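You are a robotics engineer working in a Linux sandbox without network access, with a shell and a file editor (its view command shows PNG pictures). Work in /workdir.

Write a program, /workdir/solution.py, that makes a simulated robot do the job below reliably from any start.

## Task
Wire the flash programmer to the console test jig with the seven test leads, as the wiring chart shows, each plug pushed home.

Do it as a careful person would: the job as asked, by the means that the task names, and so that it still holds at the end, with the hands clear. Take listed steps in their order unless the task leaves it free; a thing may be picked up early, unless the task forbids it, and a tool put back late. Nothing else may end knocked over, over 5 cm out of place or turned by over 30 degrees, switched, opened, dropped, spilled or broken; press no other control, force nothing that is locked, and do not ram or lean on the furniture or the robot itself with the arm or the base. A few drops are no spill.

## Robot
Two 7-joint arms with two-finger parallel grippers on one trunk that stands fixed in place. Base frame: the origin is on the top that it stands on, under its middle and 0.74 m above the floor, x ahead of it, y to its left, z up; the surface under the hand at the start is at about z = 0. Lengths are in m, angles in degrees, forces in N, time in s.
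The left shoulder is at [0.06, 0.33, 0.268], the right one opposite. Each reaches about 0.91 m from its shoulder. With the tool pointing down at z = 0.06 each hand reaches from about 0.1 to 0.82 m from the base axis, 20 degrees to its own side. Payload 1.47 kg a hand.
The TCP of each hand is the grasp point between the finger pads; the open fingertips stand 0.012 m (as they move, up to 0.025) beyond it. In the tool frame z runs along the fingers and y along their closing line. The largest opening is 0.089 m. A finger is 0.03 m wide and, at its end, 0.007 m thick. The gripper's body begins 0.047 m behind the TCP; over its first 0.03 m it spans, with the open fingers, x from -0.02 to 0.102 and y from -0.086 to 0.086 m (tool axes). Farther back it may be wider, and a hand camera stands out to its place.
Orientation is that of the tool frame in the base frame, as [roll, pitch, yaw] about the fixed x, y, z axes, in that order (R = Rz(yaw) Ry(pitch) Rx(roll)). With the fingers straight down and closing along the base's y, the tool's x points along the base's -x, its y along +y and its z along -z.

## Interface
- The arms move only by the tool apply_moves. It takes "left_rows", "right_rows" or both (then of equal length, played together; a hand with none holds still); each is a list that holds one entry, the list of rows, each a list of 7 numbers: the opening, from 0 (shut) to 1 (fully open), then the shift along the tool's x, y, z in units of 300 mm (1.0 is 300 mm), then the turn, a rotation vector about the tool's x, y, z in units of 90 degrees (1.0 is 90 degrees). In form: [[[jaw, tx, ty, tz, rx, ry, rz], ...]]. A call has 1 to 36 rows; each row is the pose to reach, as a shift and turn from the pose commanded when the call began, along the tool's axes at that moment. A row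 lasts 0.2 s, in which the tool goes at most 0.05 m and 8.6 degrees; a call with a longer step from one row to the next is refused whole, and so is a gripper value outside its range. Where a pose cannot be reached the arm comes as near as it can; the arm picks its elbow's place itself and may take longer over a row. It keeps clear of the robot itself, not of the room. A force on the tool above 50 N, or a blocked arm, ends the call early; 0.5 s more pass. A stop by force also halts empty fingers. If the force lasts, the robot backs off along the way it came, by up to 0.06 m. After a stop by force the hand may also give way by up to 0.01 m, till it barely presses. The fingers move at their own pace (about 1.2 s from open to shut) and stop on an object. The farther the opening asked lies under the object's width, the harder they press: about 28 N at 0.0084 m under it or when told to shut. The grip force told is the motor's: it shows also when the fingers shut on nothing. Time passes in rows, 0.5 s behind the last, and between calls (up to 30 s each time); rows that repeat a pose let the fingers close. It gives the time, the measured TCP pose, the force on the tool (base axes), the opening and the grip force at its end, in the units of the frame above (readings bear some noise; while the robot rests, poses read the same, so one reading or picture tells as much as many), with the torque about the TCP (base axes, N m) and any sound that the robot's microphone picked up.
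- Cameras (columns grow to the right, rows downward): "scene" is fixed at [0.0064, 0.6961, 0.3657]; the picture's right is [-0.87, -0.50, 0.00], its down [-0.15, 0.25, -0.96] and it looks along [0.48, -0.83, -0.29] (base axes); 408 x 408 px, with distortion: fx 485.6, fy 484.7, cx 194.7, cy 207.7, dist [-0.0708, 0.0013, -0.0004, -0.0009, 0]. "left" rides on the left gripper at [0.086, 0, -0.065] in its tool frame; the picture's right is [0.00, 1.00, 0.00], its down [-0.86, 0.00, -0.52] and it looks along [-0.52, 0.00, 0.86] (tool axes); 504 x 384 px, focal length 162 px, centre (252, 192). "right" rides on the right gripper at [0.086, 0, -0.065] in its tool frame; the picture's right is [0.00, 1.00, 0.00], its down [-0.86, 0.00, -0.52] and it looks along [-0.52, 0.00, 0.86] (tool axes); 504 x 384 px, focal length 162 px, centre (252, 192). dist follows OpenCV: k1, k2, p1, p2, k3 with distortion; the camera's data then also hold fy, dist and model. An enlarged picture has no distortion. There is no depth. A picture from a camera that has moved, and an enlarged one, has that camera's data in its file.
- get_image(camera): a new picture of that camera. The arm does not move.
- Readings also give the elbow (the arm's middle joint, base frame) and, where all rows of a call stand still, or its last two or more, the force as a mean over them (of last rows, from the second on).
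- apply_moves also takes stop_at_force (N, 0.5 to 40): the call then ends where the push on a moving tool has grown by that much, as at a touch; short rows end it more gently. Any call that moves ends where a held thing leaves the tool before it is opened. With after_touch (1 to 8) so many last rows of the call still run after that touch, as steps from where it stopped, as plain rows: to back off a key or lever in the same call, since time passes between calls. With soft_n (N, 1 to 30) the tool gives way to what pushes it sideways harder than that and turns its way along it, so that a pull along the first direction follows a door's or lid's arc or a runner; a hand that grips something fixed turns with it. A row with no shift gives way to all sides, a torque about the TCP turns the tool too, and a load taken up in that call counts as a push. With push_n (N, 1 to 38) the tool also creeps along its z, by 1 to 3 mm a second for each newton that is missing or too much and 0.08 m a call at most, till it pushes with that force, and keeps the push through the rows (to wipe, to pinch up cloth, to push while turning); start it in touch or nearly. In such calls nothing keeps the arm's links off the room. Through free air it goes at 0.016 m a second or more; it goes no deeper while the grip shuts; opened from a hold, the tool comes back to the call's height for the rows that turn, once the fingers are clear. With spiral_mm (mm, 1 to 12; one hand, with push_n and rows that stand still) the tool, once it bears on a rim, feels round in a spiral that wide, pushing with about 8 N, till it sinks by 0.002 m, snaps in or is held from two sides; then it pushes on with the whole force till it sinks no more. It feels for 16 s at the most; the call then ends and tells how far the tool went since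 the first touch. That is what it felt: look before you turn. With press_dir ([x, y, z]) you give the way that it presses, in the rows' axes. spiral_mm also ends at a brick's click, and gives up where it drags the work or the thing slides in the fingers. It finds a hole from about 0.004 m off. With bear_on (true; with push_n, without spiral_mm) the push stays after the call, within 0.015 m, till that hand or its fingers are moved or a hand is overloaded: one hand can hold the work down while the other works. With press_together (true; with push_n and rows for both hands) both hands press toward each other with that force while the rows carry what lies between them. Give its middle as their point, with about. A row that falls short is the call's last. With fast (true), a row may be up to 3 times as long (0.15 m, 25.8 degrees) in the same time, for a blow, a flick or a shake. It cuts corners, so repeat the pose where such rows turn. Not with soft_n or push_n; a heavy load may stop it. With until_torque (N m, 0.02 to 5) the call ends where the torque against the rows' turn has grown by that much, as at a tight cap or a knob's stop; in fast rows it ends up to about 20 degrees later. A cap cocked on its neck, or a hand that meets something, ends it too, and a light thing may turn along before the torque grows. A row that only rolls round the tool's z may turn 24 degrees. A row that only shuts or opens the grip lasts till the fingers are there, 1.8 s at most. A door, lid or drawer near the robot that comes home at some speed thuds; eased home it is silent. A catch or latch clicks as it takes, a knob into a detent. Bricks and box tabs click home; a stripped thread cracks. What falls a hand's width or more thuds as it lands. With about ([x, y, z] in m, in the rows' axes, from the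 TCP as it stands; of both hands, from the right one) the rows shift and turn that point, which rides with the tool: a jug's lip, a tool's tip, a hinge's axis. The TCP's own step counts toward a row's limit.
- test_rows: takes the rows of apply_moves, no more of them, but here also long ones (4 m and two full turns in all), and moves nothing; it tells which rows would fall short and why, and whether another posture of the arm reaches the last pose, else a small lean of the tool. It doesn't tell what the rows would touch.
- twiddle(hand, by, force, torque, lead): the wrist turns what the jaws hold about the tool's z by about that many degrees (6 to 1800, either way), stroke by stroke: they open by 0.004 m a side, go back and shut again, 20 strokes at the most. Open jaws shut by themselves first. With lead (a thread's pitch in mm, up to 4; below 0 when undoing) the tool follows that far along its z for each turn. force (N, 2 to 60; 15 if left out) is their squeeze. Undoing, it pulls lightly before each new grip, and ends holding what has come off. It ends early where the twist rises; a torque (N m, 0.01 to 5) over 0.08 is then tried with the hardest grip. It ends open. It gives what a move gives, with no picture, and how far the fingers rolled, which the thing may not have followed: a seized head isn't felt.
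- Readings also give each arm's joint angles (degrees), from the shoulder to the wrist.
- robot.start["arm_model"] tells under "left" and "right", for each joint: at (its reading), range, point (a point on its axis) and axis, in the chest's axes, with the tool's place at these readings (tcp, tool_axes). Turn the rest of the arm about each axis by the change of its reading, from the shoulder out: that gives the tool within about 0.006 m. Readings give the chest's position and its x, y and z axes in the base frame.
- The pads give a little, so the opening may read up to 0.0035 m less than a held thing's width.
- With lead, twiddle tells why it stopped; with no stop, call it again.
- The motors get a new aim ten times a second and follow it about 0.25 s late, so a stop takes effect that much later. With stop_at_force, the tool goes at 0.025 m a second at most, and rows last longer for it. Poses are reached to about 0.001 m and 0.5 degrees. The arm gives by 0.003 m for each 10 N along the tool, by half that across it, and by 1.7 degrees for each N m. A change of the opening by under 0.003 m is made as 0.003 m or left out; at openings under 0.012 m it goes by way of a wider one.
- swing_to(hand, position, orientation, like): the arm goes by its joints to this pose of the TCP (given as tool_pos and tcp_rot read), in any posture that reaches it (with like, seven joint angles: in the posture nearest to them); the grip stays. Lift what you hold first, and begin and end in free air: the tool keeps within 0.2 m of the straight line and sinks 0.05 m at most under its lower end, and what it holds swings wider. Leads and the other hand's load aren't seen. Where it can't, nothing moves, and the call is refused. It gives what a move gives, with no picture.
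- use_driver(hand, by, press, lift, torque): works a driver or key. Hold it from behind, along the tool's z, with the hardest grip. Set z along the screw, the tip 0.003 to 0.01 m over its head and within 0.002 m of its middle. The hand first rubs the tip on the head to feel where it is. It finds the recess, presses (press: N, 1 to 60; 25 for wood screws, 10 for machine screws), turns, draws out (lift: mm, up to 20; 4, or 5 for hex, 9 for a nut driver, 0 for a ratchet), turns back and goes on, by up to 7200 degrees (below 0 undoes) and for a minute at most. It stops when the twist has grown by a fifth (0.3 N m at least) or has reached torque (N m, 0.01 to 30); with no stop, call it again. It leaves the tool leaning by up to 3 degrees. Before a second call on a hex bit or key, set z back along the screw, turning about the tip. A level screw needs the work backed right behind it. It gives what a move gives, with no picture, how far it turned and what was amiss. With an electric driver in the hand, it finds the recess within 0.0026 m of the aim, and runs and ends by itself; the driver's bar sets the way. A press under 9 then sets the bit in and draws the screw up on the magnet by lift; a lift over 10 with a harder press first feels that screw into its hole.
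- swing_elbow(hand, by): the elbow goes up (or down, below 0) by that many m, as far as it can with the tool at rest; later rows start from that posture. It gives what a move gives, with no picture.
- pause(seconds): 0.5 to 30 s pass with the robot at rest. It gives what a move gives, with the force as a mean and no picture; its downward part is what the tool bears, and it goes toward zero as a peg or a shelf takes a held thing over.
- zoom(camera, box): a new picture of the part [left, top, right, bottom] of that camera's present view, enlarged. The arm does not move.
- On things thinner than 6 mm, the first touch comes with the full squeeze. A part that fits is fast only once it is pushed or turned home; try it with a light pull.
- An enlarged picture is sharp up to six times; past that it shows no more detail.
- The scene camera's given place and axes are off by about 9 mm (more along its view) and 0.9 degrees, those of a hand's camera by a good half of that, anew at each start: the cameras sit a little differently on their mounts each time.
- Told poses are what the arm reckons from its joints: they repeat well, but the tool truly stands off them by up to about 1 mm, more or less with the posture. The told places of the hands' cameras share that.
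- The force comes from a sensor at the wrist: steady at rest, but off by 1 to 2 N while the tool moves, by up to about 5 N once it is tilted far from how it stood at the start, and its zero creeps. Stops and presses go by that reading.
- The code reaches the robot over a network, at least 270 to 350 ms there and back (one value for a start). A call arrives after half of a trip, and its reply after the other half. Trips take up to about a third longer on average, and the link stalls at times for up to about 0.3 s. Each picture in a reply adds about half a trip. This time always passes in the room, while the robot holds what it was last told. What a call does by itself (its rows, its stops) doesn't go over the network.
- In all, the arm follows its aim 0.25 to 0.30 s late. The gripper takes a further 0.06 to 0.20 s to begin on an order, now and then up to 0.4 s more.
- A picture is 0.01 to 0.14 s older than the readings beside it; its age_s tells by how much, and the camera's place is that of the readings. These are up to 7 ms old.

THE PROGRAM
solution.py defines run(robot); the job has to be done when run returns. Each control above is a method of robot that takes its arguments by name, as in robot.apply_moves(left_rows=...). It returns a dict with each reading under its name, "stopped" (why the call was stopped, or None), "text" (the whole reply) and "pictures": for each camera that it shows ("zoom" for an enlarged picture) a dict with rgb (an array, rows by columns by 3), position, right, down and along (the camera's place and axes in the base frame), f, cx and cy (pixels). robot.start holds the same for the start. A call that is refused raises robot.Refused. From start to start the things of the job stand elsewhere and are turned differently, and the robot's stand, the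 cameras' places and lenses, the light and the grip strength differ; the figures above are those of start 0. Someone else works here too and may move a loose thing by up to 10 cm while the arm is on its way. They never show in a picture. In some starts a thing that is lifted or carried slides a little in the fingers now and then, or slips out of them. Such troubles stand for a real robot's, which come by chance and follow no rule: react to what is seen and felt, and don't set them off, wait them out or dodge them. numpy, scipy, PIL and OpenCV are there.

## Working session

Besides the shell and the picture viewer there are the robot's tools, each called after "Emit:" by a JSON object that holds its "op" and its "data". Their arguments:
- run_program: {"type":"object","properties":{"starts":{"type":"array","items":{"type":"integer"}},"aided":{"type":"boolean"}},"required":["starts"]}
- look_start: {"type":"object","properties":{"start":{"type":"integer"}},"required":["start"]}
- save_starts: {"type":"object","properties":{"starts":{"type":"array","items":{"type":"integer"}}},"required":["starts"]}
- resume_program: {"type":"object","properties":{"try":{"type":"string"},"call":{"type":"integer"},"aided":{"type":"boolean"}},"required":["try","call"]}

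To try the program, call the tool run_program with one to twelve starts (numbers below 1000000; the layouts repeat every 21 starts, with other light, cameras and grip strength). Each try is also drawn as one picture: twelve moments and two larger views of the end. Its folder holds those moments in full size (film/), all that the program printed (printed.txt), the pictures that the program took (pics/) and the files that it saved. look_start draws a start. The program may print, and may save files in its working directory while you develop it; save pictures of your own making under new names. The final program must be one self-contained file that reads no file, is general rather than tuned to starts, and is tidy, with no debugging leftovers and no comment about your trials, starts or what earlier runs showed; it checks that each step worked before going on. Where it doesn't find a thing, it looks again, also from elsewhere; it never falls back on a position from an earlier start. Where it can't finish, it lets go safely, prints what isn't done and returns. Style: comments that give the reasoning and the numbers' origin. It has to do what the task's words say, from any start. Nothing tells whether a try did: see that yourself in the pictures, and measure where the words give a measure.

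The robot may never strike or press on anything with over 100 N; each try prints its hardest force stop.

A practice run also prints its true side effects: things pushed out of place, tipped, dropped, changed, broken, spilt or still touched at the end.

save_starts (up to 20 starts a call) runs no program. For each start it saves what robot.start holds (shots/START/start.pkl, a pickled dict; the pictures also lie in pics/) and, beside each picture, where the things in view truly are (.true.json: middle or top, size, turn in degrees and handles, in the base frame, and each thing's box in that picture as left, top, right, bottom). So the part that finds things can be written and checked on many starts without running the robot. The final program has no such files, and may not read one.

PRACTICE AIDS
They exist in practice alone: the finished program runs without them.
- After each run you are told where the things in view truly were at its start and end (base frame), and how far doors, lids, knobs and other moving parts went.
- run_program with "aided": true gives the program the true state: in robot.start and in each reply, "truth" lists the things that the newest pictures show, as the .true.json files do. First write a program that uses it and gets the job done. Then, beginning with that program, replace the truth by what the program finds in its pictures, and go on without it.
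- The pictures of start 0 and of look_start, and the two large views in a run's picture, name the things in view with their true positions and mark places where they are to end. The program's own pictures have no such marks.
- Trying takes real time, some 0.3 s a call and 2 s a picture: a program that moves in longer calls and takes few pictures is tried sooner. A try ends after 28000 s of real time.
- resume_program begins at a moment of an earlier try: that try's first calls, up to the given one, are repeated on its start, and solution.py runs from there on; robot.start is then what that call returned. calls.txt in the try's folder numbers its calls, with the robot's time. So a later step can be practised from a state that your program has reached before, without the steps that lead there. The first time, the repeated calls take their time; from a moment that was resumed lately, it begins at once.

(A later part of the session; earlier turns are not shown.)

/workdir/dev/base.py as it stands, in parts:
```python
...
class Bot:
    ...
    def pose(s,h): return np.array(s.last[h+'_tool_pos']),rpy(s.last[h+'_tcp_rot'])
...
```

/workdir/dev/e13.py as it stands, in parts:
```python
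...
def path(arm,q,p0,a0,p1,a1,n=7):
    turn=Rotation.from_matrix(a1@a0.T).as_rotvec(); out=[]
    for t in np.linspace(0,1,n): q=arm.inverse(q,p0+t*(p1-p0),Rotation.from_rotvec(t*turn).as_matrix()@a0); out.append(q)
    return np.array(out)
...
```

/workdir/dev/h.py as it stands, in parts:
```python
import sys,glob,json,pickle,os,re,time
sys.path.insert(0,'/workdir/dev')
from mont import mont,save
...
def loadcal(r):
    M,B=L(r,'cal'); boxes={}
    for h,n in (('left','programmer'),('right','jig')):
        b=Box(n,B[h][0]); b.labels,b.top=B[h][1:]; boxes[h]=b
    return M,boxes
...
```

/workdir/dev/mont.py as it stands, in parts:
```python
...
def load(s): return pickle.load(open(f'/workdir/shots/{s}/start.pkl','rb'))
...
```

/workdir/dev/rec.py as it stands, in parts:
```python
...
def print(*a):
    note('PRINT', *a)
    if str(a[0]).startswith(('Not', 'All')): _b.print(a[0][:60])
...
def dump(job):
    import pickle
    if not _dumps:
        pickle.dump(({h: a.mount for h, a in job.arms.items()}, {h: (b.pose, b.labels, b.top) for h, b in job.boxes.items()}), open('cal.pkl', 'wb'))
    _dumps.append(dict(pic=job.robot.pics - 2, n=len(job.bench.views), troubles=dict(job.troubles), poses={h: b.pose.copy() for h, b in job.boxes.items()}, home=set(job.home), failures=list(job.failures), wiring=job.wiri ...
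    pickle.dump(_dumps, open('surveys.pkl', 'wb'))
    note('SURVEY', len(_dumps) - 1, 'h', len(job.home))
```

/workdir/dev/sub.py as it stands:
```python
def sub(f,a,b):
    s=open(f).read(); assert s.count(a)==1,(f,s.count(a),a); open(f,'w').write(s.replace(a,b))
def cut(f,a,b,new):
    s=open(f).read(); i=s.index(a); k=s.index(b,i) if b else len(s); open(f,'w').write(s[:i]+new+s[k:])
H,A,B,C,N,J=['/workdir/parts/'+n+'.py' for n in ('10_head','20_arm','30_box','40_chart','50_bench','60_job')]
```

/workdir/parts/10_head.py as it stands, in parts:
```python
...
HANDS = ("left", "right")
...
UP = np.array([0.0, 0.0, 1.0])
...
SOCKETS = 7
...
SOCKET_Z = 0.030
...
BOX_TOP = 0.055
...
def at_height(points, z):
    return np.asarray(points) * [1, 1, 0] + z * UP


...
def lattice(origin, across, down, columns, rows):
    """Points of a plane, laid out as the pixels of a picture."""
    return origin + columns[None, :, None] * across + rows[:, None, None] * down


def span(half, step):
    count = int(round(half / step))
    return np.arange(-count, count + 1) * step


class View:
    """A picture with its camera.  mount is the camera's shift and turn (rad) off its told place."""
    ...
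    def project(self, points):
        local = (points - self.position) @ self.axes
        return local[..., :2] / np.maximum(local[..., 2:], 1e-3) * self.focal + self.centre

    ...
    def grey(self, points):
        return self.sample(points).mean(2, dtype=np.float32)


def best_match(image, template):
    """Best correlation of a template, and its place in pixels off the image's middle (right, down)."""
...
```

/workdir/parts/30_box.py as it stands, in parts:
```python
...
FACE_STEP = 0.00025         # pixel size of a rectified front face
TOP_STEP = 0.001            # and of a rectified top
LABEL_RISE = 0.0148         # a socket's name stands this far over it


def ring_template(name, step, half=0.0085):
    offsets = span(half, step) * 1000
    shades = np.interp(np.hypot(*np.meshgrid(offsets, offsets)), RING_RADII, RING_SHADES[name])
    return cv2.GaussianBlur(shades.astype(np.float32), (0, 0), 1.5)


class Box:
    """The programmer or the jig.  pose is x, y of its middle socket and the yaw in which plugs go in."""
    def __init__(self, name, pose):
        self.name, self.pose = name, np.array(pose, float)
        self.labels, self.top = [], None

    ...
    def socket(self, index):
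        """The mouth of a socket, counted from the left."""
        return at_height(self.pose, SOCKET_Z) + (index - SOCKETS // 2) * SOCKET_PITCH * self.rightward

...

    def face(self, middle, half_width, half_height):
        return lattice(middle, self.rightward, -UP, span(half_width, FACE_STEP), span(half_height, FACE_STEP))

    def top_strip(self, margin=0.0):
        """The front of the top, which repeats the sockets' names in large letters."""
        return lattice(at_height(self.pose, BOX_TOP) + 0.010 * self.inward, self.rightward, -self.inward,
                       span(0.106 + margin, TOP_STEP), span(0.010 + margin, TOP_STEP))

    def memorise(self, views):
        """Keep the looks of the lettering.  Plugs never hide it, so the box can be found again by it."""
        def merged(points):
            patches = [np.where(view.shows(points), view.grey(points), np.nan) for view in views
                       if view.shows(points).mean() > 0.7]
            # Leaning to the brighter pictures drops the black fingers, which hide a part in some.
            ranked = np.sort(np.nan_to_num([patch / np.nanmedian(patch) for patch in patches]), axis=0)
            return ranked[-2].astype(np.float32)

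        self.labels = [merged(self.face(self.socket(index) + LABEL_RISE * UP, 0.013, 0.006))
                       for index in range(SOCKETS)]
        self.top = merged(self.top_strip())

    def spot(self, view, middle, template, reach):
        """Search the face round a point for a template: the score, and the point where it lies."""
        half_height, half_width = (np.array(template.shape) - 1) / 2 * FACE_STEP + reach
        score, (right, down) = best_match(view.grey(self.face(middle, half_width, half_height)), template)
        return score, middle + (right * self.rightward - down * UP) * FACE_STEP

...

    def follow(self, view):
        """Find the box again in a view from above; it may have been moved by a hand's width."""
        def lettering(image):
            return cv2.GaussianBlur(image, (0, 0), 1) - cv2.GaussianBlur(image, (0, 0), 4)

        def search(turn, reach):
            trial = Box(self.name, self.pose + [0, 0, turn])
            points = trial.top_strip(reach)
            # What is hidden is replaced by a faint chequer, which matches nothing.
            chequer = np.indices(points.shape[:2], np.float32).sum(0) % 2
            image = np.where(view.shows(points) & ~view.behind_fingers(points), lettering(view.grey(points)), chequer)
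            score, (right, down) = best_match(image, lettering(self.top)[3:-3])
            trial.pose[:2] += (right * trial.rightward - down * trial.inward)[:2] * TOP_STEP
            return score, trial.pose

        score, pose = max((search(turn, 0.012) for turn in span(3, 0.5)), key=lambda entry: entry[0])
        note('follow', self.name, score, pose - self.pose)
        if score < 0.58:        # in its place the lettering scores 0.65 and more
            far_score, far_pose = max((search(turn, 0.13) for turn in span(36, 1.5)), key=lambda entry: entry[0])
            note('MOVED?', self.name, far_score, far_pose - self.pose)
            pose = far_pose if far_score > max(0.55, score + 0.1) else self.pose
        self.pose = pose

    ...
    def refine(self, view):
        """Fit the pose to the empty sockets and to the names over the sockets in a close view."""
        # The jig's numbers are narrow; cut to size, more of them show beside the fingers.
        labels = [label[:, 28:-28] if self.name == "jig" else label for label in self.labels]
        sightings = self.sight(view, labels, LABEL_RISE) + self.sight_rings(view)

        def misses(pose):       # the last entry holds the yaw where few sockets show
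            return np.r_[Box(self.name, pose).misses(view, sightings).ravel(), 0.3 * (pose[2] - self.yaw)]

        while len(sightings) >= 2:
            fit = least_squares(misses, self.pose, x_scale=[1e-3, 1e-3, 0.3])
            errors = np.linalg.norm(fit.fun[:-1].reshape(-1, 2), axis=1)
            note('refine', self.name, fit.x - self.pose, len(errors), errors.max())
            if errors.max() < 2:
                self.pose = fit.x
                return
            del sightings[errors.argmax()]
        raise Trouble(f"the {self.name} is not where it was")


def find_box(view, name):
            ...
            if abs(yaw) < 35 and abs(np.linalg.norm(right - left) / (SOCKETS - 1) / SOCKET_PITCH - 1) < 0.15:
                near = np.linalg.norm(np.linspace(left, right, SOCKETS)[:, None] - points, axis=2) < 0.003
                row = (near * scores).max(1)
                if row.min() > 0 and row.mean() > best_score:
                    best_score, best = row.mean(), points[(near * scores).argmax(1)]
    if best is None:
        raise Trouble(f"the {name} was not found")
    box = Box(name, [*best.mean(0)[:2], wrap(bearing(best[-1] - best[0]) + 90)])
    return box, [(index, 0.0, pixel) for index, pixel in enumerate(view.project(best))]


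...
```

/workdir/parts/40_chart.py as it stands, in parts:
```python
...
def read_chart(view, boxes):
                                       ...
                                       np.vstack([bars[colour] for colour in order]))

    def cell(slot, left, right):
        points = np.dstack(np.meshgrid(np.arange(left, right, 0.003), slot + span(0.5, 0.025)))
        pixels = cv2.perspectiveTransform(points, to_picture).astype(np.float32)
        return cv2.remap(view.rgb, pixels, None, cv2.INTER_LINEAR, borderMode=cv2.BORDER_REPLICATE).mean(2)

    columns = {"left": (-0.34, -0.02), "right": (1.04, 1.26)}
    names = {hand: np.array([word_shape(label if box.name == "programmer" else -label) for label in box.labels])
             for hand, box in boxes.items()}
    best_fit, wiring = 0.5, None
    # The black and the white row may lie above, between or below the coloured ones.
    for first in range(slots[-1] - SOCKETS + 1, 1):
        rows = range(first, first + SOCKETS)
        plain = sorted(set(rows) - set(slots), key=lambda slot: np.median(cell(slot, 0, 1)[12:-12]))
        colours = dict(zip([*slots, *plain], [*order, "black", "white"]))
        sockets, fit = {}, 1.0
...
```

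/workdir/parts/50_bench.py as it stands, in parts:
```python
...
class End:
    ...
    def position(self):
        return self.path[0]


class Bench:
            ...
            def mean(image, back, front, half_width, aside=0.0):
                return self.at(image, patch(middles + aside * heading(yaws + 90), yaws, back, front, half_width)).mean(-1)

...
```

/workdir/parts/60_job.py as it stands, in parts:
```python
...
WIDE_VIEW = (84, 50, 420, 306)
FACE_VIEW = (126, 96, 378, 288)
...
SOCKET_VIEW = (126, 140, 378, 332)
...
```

View /workdir/view/sv.png

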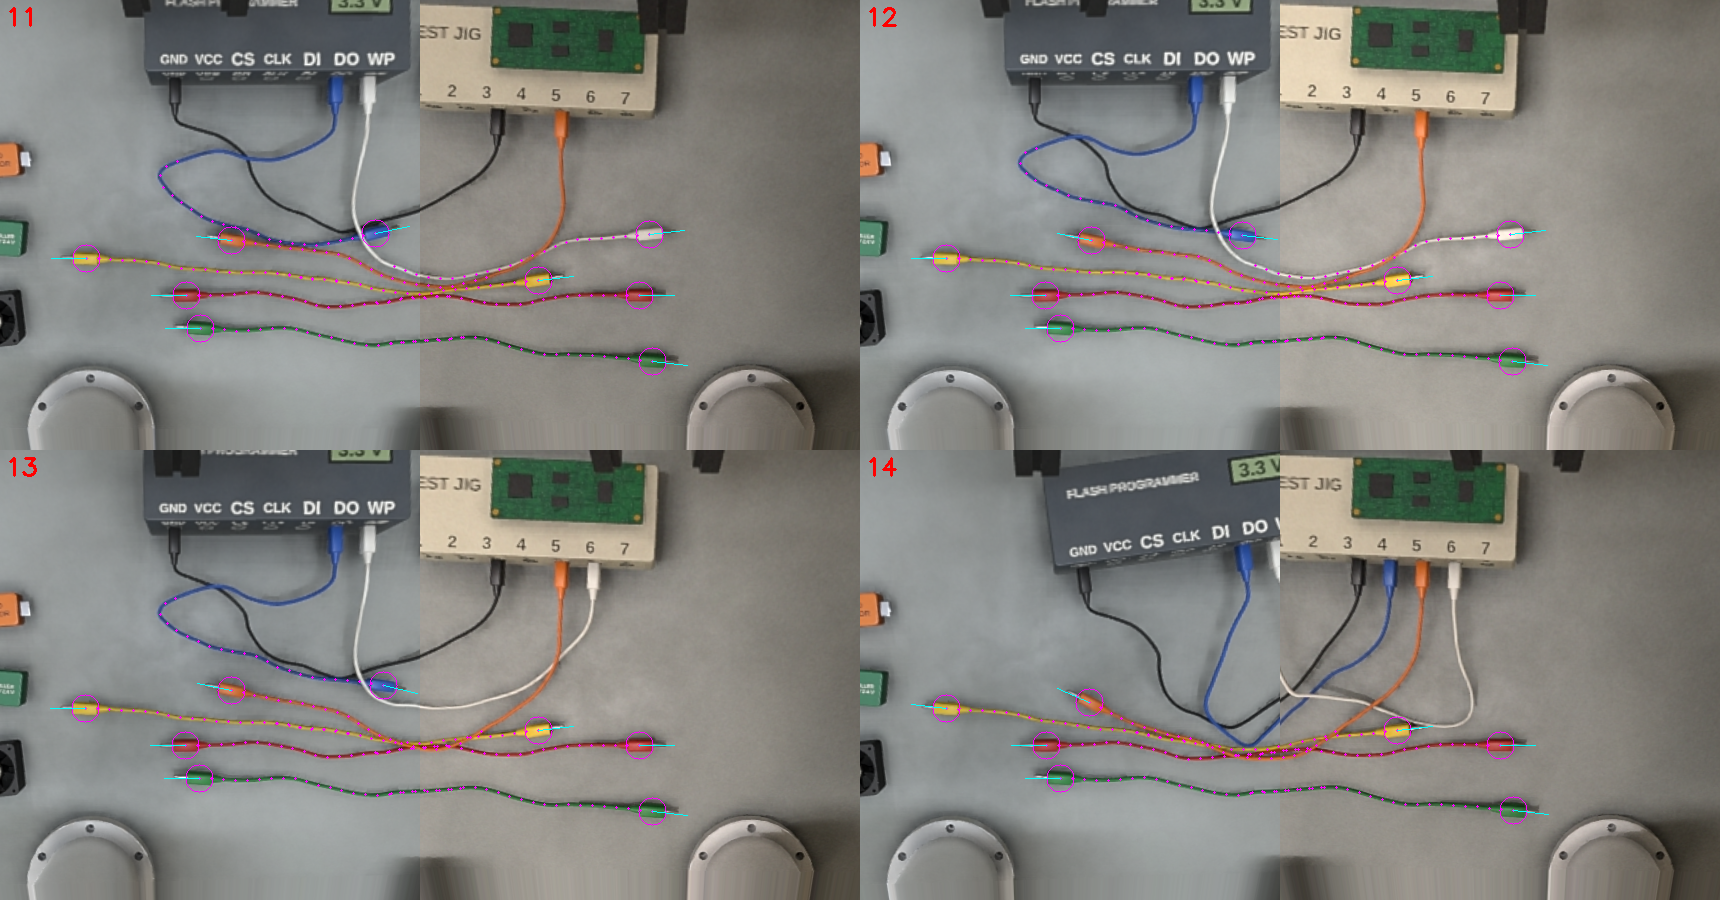

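```bash
cd /workdir && awk '/^SURVEY 13/,/^entry/' runs/018_start111/log.txt | grep "#" | cut -c1-170 | sed 's/real=[0-9]* cpu [0-9.]*//'; echo;  awk '/^SURVEY 5 /,/^SURVEY 6/' runs/018_start116/log.txt | grep "#" | cut -c1-130 | sed 's/real=[0-9]* cpu [0-9.]*//' | sed -n '3,8p;28,34p'; python -m dev.pv 018_111:216h,216s 018_116:107h,107s 018_112:62h,62s 018_114:178h 018_107:212s
```

```text
  #223 apply r t=543.7  [0.2538, 0.0299, 0.0952] [-179.7, 0.1, 78.0] F [0.0, -0.4, 0.8] w 0.0192 el -0.2820 j [-1, 39, -15] 
  #224 pic 59 right [168, 100, 336, 228] cpu 0.0
  #225 apply r t=548.6  [0.2559, 0.0471, 0.0292] [-180.0, -0.2, 81.9] F [-0.3, 0.1, 1.4] w 0.0192 el -0.2521 j [-22, 30, -4] 
  #226 apply r t=550.5  [0.2562, 0.0467, 0.0294] [179.8, 0.0, 82.1] F [0.24, -0.14, 1.12] w 0.0112 el -0.2521 j [-22, 30, -4] 
  #227 apply r t=554.5  [0.3308, -0.1165, 0.0871] [-180.0, -0.1, 177.3] F [0.0, 0.1, 0.2] w 0.0112 el -0.3079 j [8, 36, -145] 
  #228 pic 60 right [126, 140, 378, 332] cpu 0.0
  #229 apply r t=557.5  [0.3342, -0.1173, 0.0542] [-180.0, -0.1, 178.0] F [-0.4, -0.1, 0.4] w 0.0112 el -0.3001 j [3, 29, -143] 
  #230 apply r t=560.4  [0.3482, -0.1182, 0.0531] [-179.9, -0.5, 178.0] F [-4.25, -1.06, -2.01] w 0.0112 el -0.3001 j [1, 30, -143] 

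  #112 apply l t=254.7  [0.3483, 0.1918, 0.029] [-179.9, 0.0, -97.3] F [0.4, -1.0, 0.8] w 0.0189 el 0.3079 j [2, 2
  #113 apply l t=256.5  [0.3481, 0.1918, 0.0289] [-179.9, 0.0, -97.4] F [0.3, -0.96, 0.86] w 0.0112 el 0.3079 j [2
  #114 apply l t=260.4  [0.409, 0.097, 0.0841] [179.6, -0.2, -179.9] F [-0.9, 6.7, -1.3] w 0.0112 el 0.2951 j [-3,
  #115 pic 33 left [126, 140, 378, 332] cpu 0.0
  #116 apply l t=263.7  [0.4181, 0.0784, 0.0565] [-180.0, 0.1, -175.9] F [-1.6, 5.0, 0.4] w 0.0112 el 0.2851 j [-7
  #117 apply l t=266.2  [0.4249, 0.081, 0.0537] [179.9, -0.1, -176.1] F [-1.2, 3.0, 0.5] w 0.0112 el 0.2851 j [-8,
  #137 apply l t=312.3  [0.435, 0.0812, 0.0603] [-180.0, -7.9, -175.6] F [-1.33, 1.71, 0.17] w 0.0112 el 0.2878 j 
  #138 apply l t=314.4  [0.413, 0.0792, 0.061] [-179.7, 0.2, -175.6] F [-0.1, 0.0, 0.6] w 0.0112 el 0.2891 j [-7, 
  #139 apply r t=318.7  [0.3735, -0.2361, 0.2796] [-178.1, -16.7, 179.1] F [0.3, -0.1, 0.1] w 0.0000 el -0.3359 j 
  #140 apply l t=322.8  [0.3784, 0.0931, 0.0431] [179.7, 0.1, -105.3] F [0.3, -1.2, 1.0] w 0.0112 el 0.2890 j [-5,
  #141 apply l t=324.2  [0.3781, 0.0926, 0.0297] [179.8, 0.1, -105.4] F [-0.3, -1.3, 1.9] w 0.0112 el 0.2850 j [-7
  #142 apply l t=327.5  [0.3768, 0.0929, 0.1402] [179.8, 0.1, -105.3] F [0.1, -1.2, 0.5] w 0.0189 el 0.3091 j [4, 
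  #143 swing l t=330.4  [0.3776, 0.2375, 0.2931] [-180.0, -15.5, -179.7] F [0.1, -1.2, 0.7] w 0.0189 el 0.3420 j [
```

View /workdir/view/a.png

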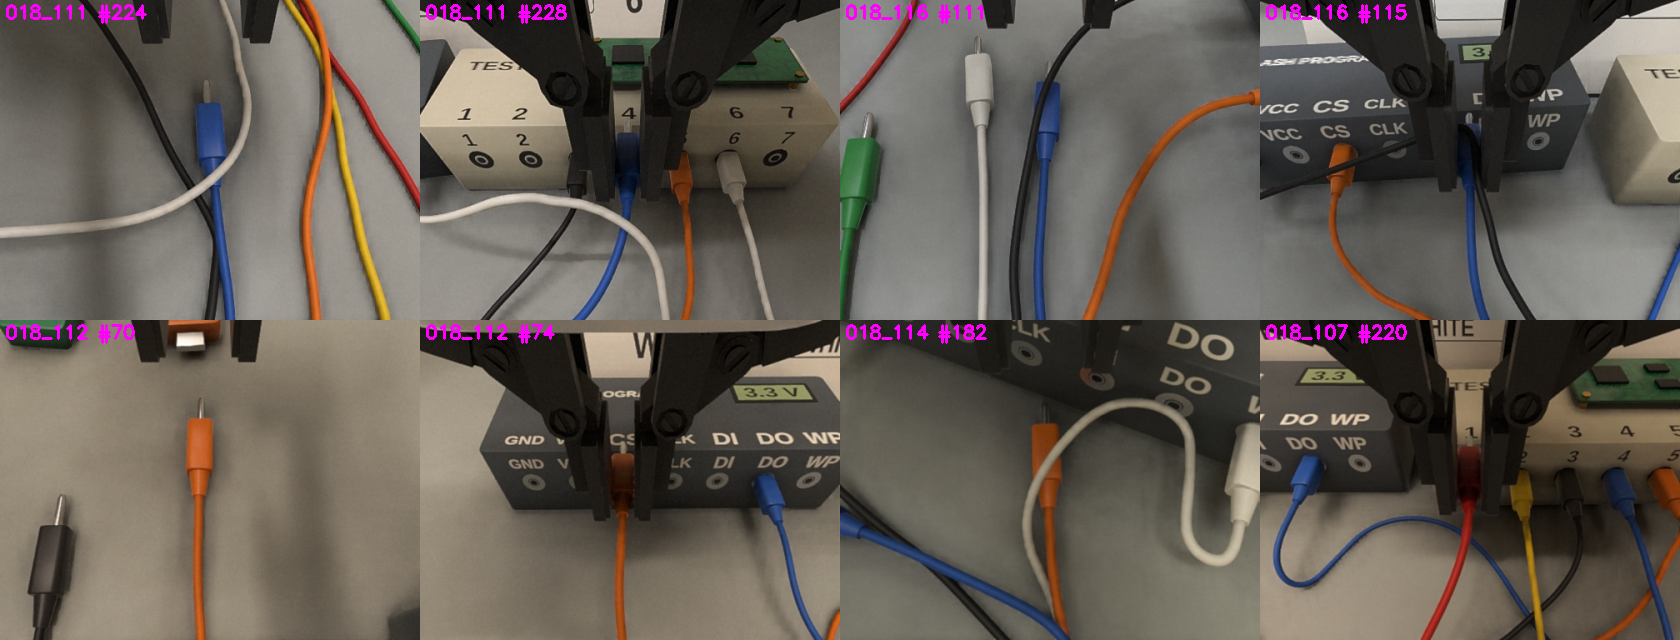

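```bash
cd /workdir && cp -r parts /tmp/parts_018 && grep -h -B3 REFUSED runs/018*/log.txt | cut -c1-170 | sed 's/real=[0-9]* cpu [0-9.]*//'; for c in red orange yellow green blue black white; do echo -n "$c "; cat runs/018*/log.txt | grep "^STEP conn\|^colour" | grep -A1 "'$c'" | grep ^colour | python -c "
import sys,numpy as np
a=np.array([[float(x) for x in l.split()[1:]] for l in sys.stdin]); a[:,0]=(a[:,0]+60)%360-60; print(a.min(0).round(2),a.max(0).round(2))"; done
python - <<'EOF'
import sys; sys.path.insert(0,'/workdir/dev')
from sub import *
cut(B,"    def face(self, middle","    def top_strip",'''    def spot(self, index, mark):
        """Where a mark of a socket is."""
        return self.socket(index) + mark[0] * self.inward + mark[1] * UP

    def around(self, index, mark, half_width, half_height):
        """A lattice on the face or the top, round a mark."""
        down = -self.inward if mark == TOP_NAME else -UP
        return lattice(self.spot(index, mark), self.rightward, down, span(half_width, FACE_STEP), span(half_height, FACE_STEP))

''')
sub(B,'''LABEL_RISE = 0.0148         # a socket's name stands this far over it
''','''# A socket's marks, each as far behind and over its mouth: its ring, and its name on the face and on the top.
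RING, FACE_NAME, TOP_NAME = (0.0, 0.0), (0.0, 0.0148), (0.010, BOX_TOP - SOCKET_Z)
''')
sub(B,"lattice(at_height(self.pose, BOX_TOP) + 0.010 * self.inward, self.rightward, -self.inward,","lattice(self.spot(SOCKETS // 2, TOP_NAME), self.rightward, -self.inward,")
sub(B,"self.labels, self.top = [], None","self.labels, self.top = {}, None")
cut(B,"        self.labels = [merged(","    def follow",'''        self.labels = {mark: [merged(self.around(index, mark, 0.013, half_height)) for index in range(SOCKETS)]
                       for mark, half_height in ((FACE_NAME, 0.006), (TOP_NAME, 0.007))}
        self.top = merged(self.top_strip())

    def sight(self, view, templates, mark, reach=0.012):
        """(socket, mark, pixel) for each socket whose template is in plain view."""
        sightings = []
        for index, template in enumerate(templates):
            half_height, half_width = (np.array(template.shape) - 1) / 2 * FACE_STEP + reach
            points = self.around(index, mark, half_width, half_height)
            score, offset = best_match(view.grey(points), template)
            point = self.spot(index, mark) + offset @ (points[[0, 1], [1, 0]] - points[0, 0])
            if score > 0.8:
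                sightings.append((index, mark, view.project(point)))
        return sightings

    def sight_rings(self, view, reach=0.012):
        return self.sight(view, [ring_template(self.name, FACE_STEP)] * SOCKETS, RING, reach)

    def misses(self, view, sightings):
        """How far, in pixels, the sightings lie from where this pose puts them."""
        return np.array([view.project(self.spot(index, mark)) - pixel for index, mark, pixel in sightings])

''')
sub(B,'''        labels = [label[:, 28:-28] if self.name == "jig" else label for label in self.labels]
        sightings = self.sight(view, labels, LABEL_RISE) + self.sight_rings(view)
''','''        sightings = self.sight_rings(view)
        for mark, labels in self.labels.items():
            sightings += self.sight(view, [label[:, 32:-32] if self.name == "jig" else label for label in labels], mark)
''')
sub(B,"[(index, 0.0, pixel) for index, pixel","[(index, RING, pixel) for index, pixel")
sub(C,"for label in box.labels])","for label in box.labels[FACE_NAME]])")
EOF
cat > dev/e4.py <<'EOF'
from dev.h import *
from multiprocessing import Pool
def rebuild(run):
    M,boxes=loadcal(run)
    pics=[(int(l.split()[2]),l.split()[3]) for l in open(f'/workdir/runs/{run}/log.txt') if ' pic ' in l and (str(list(WIDE_VIEW)) in l or str(list(FACE_VIEW)) in l)]
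    for h in HANDS: boxes[h].memorise([View(P(run,k),M[h]) for k,hh in pics if hh==h][:5])
    return M,boxes
def cases(run):
    M,boxes=rebuild(run); D=L(run,'surveys'); out=[]; cur=None
    for l in open(f'/workdir/runs/{run}/log.txt'):
        w=l.split()
        if l.startswith('SURVEY'): pose=D[int(w[1])]['poses']; cur=None
        elif l.startswith('inspect'): break
        elif ' pic ' in l and str(list(SOCKET_VIEW)) in l:
            h=w[3]; b=Box(boxes[h].name,pose[h]); b.labels,b.top=boxes[h].labels,boxes[h].top
            v=View(P(run,int(w[2])),M[h]); s=b.sight_rings(v)
            for mark,labels in b.labels.items(): s+=b.sight(v,[x[:,32:-32] if b.name=='jig' else x for x in labels],mark)
            v.rgb=None; v.picture=None; b.labels=b.top=None
            cur=dict(run=run,call=w[0],h=h,box=b,view=v,s=s,entries=[],T=int(last.split('j [')[1].split(',')[1])<5); out.append(cur)
        elif l.startswith('refine') and cur: cur['old']=cur['box'].pose+arr(re.findall(r'\[([^\]]*)\]',l)[0])
        elif l.startswith('entry'): cur['entries'].append([float(x) for x in w[1:6]]+list(arr(re.findall(r'\[([^\]]*)\]',l)[0])))
        if ' j [' in l: last=l
    return out
if __name__=='__main__':
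    C=sum(Pool(6).map(cases,[d[5:] for d in sorted(glob.glob(f'runs/{sys.argv[1]}*'))]),[])
    pickle.dump(C,open('/tmp/cases.pkl','wb')); print(len(C))
EOF
python -m dev.e4 018
cat > dev/e5.py <<'EOF'
from dev.h import *
C=pickle.load(open('/tmp/cases.pkl','rb'))
def fit(c,marks,zprior=None,wsig=None,idx=3):
    b,v=c['box'],c['view']; s=[x for x in c['s'] if x[1] in marks]; p0=v.position.copy()
    def m(p):
        v.position=p0+p[3]*UP
        w=np.array([1 if wsig is None else 1/np.hypot(1,(x[0]-idx)/wsig) for x in s])
        return np.r_[(Box(b.name,p[:3]).misses(v,s)*w[:,None]).ravel(),0.3*(p[2]-b.yaw),p[3]*(zprior or 1e6)]
    while len(s)>=2:
        f=least_squares(m,np.r_[b.pose,0],x_scale=[1e-3,1e-3,.3,1e-3]); e=np.linalg.norm(f.fun[:-2].reshape(-1,2),axis=1); v.position=p0
        if e.max()<2: return f.x,len(s),np.sqrt((e**2).mean())
        del s[e.argmax()]
    return np.full(4,np.nan),0,0
for name,kw in dict(old=dict(marks=(RING,FACE_NAME)),top=dict(marks=(RING,FACE_NAME,TOP_NAME)),z=dict(marks=(RING,FACE_NAME,TOP_NAME),zprior=300),zw=dict(marks=(RING,FACE_NAME,TOP_NAME),zprior=300,wsig=1.5)).items():
    R={}
    for c in C:
        if not c['entries']:
            print(name,c['run'],fit(c,**kw)[1:]); continue
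        e=c['entries'][-1]; i=int(e[0]); p,n,rms=fit(c,idx=i,**kw); old=Box('',c['old']); d=(Box('',p[:3]).socket(i)-old.socket(i))
        felt=e[3]+np.array(e[5:8])@old.rightward/1e9
        if e[2]<0.004: print('  miss',name,c['run'],d@old.rightward,p[3],n); continue
        R.setdefault((c['h'],c['T']),[]).append([(felt-d@old.rightward)*1e3,(e[2]-d@old.inward)*1e3,p[3]*1e3,n,rms])
    for k,a in sorted(R.items()): a=np.array(a); print(name,k,len(a),'mean',a.mean(0).round(2),'sd',a.std(0).round(2)[:3],'max',np.abs(a[:,0]).max().round(2),a[:,3].min())
EOF
python -m dev.e5
```

```text
  #334 apply r t=828.3  [0.3855, -0.2544, 0.1399] [-179.8, -0.1, -179.7] F [0.1, 0.0, -0.8] w 0.0189 el -0.2413 j [-159, -52, -10] 
  #335 apply r t=829.4  [0.3767, -0.2374, 0.1403] [-179.7, -0.1, -179.7] F [0.2, 0.3, -0.4] w 0.0189 el -0.2380 j [-159, -52, -6] 
  #336 swing r t=832.6  [0.5408, -0.1528, 0.2887] [153.1, 49.6, 155.5] F [0.0, 0.1, -0.5] w 0.0189 el -0.3199 j [-84, 0, -71] 
  REFUSED swing_to it found no way there; nothing moved
--
   cand green 0.9094 [0.166  0.147  0.0055] 90.0000 1.0000 True
   cand green 0.6629 [ 0.125  -0.293   0.0055] 252.0000 1.0000 True
STEP connect left [0.166  0.147  0.0055] [Grasp(middle=array([0.166 , 0.147 , 0.0055]), yaw=np.float64(90.0), roll=0, depth=0.0211), 'green']
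  REFUSED swing_to it found no way there; nothing moved
red [1.99 0.6  0.22] [8.2  0.91 0.67]
orange [20.2   0.66  0.27] [26.18  0.96  0.85]
yellow [40.51  0.68  0.29] [47.35  0.97  0.97]
green [100.25   0.35   0.16] [131.15   0.72   0.43]
blue [2.1373e+02 4.1000e-01 1.8000e-01] [232.42   0.8    0.67]
black [18.88  0.09  0.09] [47.53  0.33  0.18]
white [25.47  0.07  0.28] [41.64  0.17  0.91]
176
old 018_start107 (4, np.float64(0.9402506830752525))
  miss old 018_start108 -0.0004402020908066232 -2.0316259784184347e-10 4
old 018_start108 (0, 0)
old 018_start108 (0, 0)
  miss old 018_start113 -0.0006421339595768444 -2.589084206127262e-10 2
  miss old 018_start116 0.0004811718301840832 -1.806178946553474e-09 4
old ('left', False) 65 mean [-0.01  5.53 -0.    4.46  0.81] sd [0.77 1.01 0.  ] max 1.68 2.0
old ('left', True) 21 mean [ 0.16  5.17 -0.    3.95  0.72] sd [0.68 1.1  0.  ] max 1.56 2.0
old ('right', False) 60 mean [ nan  nan  nan 5.13 0.62] sd [nan nan nan] max nan 0.0
old ('right', True) 24 mean [ nan  nan  nan 2.29 0.26] sd [nan nan nan] max nan 0.0
top 018_start107 (9, np.float64(0.7139337552723449))
  miss top 018_start108 -1.8375532500372873e-05 -4.178211661204505e-09 7
top 018_start108 (3, np.float64(1.019815845207416))
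top 018_start108 (3, np.float64(0.5683275278561619))
  miss top 018_start113 8.724182583773537e-05 -3.410600525967842e-09 4
  miss top 018_start116 0.0008434318455906701 2.686743930023464e-09 7
top ('left', False) 65 mean [-0.01  6.1  -0.    6.89  0.89] sd [0.82 1.05 0.  ] max 2.13 4.0
top ('left', True) 21 mean [0.08 5.88 0.   6.52 0.94] sd [0.79 1.1  0.  ] max 1.65 3.0
top ('right', False) 60 mean [ 0.09  6.25 -0.    8.78  0.88] sd [0.53 0.95 0.  ] max 1.75 3.0
top ('right', True) 24 mean [-0.11  5.48 -0.    4.08  0.82] sd [0.85 1.14 0.  ] max 2.86 2.0
z 018_start107 (9, np.float64(0.6986154770877192))
  miss z 018_start108 0.0008321722507658626 -0.001320725314734657 7
z 018_start108 (3, np.float64(0.5906967988657621))
z 018_start108 (3, np.float64(0.5228179374626847))
  miss z 018_start113 0.0009099819583613234 -0.0016873638958161052 4
  miss z 018_start116 0.0007403752879055653 0.0003146410465437527 7
z ('left', False) 65 mean [ 0.08  6.51 -0.26  6.91  0.86] sd [0.91 1.44 0.6 ] max 3.32 4.0
z ('left', True) 21 mean [ 0.08  6.08 -0.1   6.57  0.85] sd [0.84 1.41 0.69] max 1.6 3.0
z ('right', False) 60 mean [ 0.04  6.51 -0.2   8.77  0.8 ] sd [0.53 1.14 0.41] max 1.61 3.0
z ('right', True) 24 mean [-0.1   7.23 -1.12  4.46  0.72] sd [0.67 1.4  0.89] max 1.47 2.0
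zw 018_start107 (9, np.float64(0.4425823551741273))
  miss zw 018_start108 0.0008301628107315464 -0.0012983189641467665 7
zw 018_start108 (3, np.float64(0.5754593685120057))
zw 018_start108 (3, np.float64(0.5088317743937325))
  miss zw 018_start113 0.0008896445884185839 -0.0014852417186262694 4
  miss zw 018_start116 0.0007402108667017938 4.240535242400831e-05 8
zw ('left', False) 65 mean [-0.06  6.32 -0.19  7.26  0.53] sd [0.89 1.07 0.35] max 2.56 4.0
zw ('left', True) 21 mean [ 0.15  5.95 -0.04  6.86  0.51] sd [0.73 1.16 0.52] max 1.62 3.0
zw ('right', False) 60 mean [ 0.05  6.53 -0.2   9.02  0.45] sd [0.53 1.04 0.36] max 1.64 3.0
zw ('right', True) 24 mean [-0.06  6.98 -0.98  4.88  0.55] sd [0.67 1.12 0.6 ] max 1.49 2.0
```

```bash
cd /workdir && sed -i 's/^    for h in HANDS: boxes\[h\].memorise/    for h in HANDS: boxes[h].pose=cal(run)[h][0]; boxes[h].memorise/' dev/e4.py && python -m dev.e4 018 && python -m dev.e5 | grep -v "^[a-z]* 018"
```

```text
176
  miss old 018_start108 -2.312044971984677e-06 -6.127039093992122e-10 4
  miss old 018_start113 -4.724156212561371e-05 -2.473323726929079e-10 2
  miss old 018_start116 -2.0223536691393973e-05 -1.5859344526338232e-09 5
old ('left', False) 65 mean [-0.07  6.23  0.    4.55  0.14] sd [0.39 0.91 0.  ] max 1.23 2.0
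old ('left', True) 21 mean [0.09 6.33 0.   3.95 0.24] sd [0.36 0.8  0.  ] max 0.74 2.0
old ('right', False) 60 mean [ 0.11  6.73 -0.    5.5   0.16] sd [0.41 0.71 0.  ] max 1.21 2.0
old ('right', True) 24 mean [ 0.09  6.18 -0.    2.58  0.22] sd [0.67 0.64 0.  ] max 1.4 2.0
  miss top 018_start108 0.000456738342203063 -4.666150140581896e-09 7
  miss top 018_start113 0.00040332727038015005 -2.414518074895074e-09 4
  miss top 018_start116 7.120855523844799e-05 -6.405423058152789e-10 7
top ('left', False) 65 mean [-0.08  6.62  0.    7.28  0.47] sd [0.42 0.95 0.  ] max 1.37 4.0
top ('left', True) 21 mean [0.11 6.77 0.   6.81 0.57] sd [0.44 0.84 0.  ] max 1.0 3.0
top ('right', False) 60 mean [0.11 6.94 0.   9.22 0.41] sd [0.45 0.72 0.  ] max 1.33 3.0
top ('right', True) 24 mean [ 0.01  6.64 -0.    5.    0.71] sd [0.55 0.68 0.  ] max 1.35 3.0
  miss z 018_start108 0.0013958209926495427 -0.0014678191846593165 7
  miss z 018_start113 0.000982712318701477 -0.0011913657492462833 4
  miss z 018_start116 9.677416587081332e-05 -8.465417148302345e-05 7
z ('left', False) 65 mean [-0.02  6.5   0.08  7.28  0.43] sd [0.4  1.08 0.25] max 1.0 4.0
z ('left', True) 21 mean [0.14 6.57 0.15 6.81 0.44] sd [0.44 1.14 0.45] max 1.05 3.0
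z ('right', False) 60 mean [ 0.07  7.02 -0.05  9.22  0.35] sd [0.46 0.91 0.29] max 1.19 3.0
z ('right', True) 24 mean [-0.04  7.62 -0.67  5.12  0.53] sd [0.54 1.23 0.63] max 1.31 3.0
  miss zw 018_start108 0.0013365590723667857 -0.0012914901693263142 7
  miss zw 018_start113 0.0009619975327140136 -0.0010425342304562098 4
  miss zw 018_start116 0.00010852521683853427 -9.162313657830882e-05 7
zw ('left', False) 65 mean [-0.03  6.44  0.1   7.28  0.23] sd [0.4  1.02 0.19] max 1.04 4.0
zw ('left', True) 21 mean [0.14 6.51 0.15 6.81 0.24] sd [0.41 1.02 0.35] max 0.81 3.0
zw ('right', False) 60 mean [ 0.07  7.   -0.04  9.22  0.19] sd [0.47 0.88 0.26] max 1.19 3.0
zw ('right', True) 24 mean [-0.02  7.48 -0.63  5.12  0.28] sd [0.54 1.13 0.6 ] max 1.28 3.0
```

```bash
cd /workdir && sed -i 's/^for name,kw in dict(.*/A=(RING,FACE_NAME,TOP_NAME)\nfor name,kw in dict(w1=dict(marks=A,wsig=1),w07=dict(marks=A,wsig=.6)).items():/' dev/e5.py && python -m dev.e5 | grep -v "^[a-z0-9]* 018"
```

```text
  miss w1 018_start108 0.0010095008047562547 -1.383273050905592e-09 7
  miss w1 018_start113 0.0007968123702699566 -7.695480552108531e-10 4
  miss w1 018_start116 0.00010726184523267095 -1.7953584114407706e-10 7
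w1 ('left', False) 65 mean [-0.08  6.54  0.    7.28  0.18] sd [0.43 0.93 0.  ] max 1.4 4.0
w1 ('left', True) 21 mean [0.12 6.67 0.   6.81 0.22] sd [0.45 0.83 0.  ] max 1.01 3.0
w1 ('right', False) 60 mean [0.08 6.93 0.   9.22 0.18] sd [0.47 0.73 0.  ] max 1.21 3.0
w1 ('right', True) 24 mean [ 0.02  6.55 -0.    5.12  0.38] sd [0.47 0.65 0.  ] max 0.97 3.0
  miss w07 018_start108 0.0012077958651951636 -6.913805262086824e-10 7
  miss w07 018_start113 0.000925293481711109 -3.7717585828779315e-10 4
  miss w07 018_start116 8.734491639889365e-05 -9.631964314960613e-11 7
w07 ('left', False) 65 mean [-0.08  6.47  0.    7.28  0.12] sd [0.43 0.93 0.  ] max 1.43 4.0
w07 ('left', True) 21 mean [0.12 6.59 0.   6.81 0.14] sd [0.46 0.84 0.  ] max 1.02 3.0
w07 ('right', False) 60 mean [0.07 6.93 0.   9.22 0.12] sd [0.48 0.74 0.  ] max 1.19 3.0
w07 ('right', True) 24 mean [ 0.02  6.5  -0.    5.12  0.26] sd [0.52 0.65 0.  ] max 1.18 3.0
```

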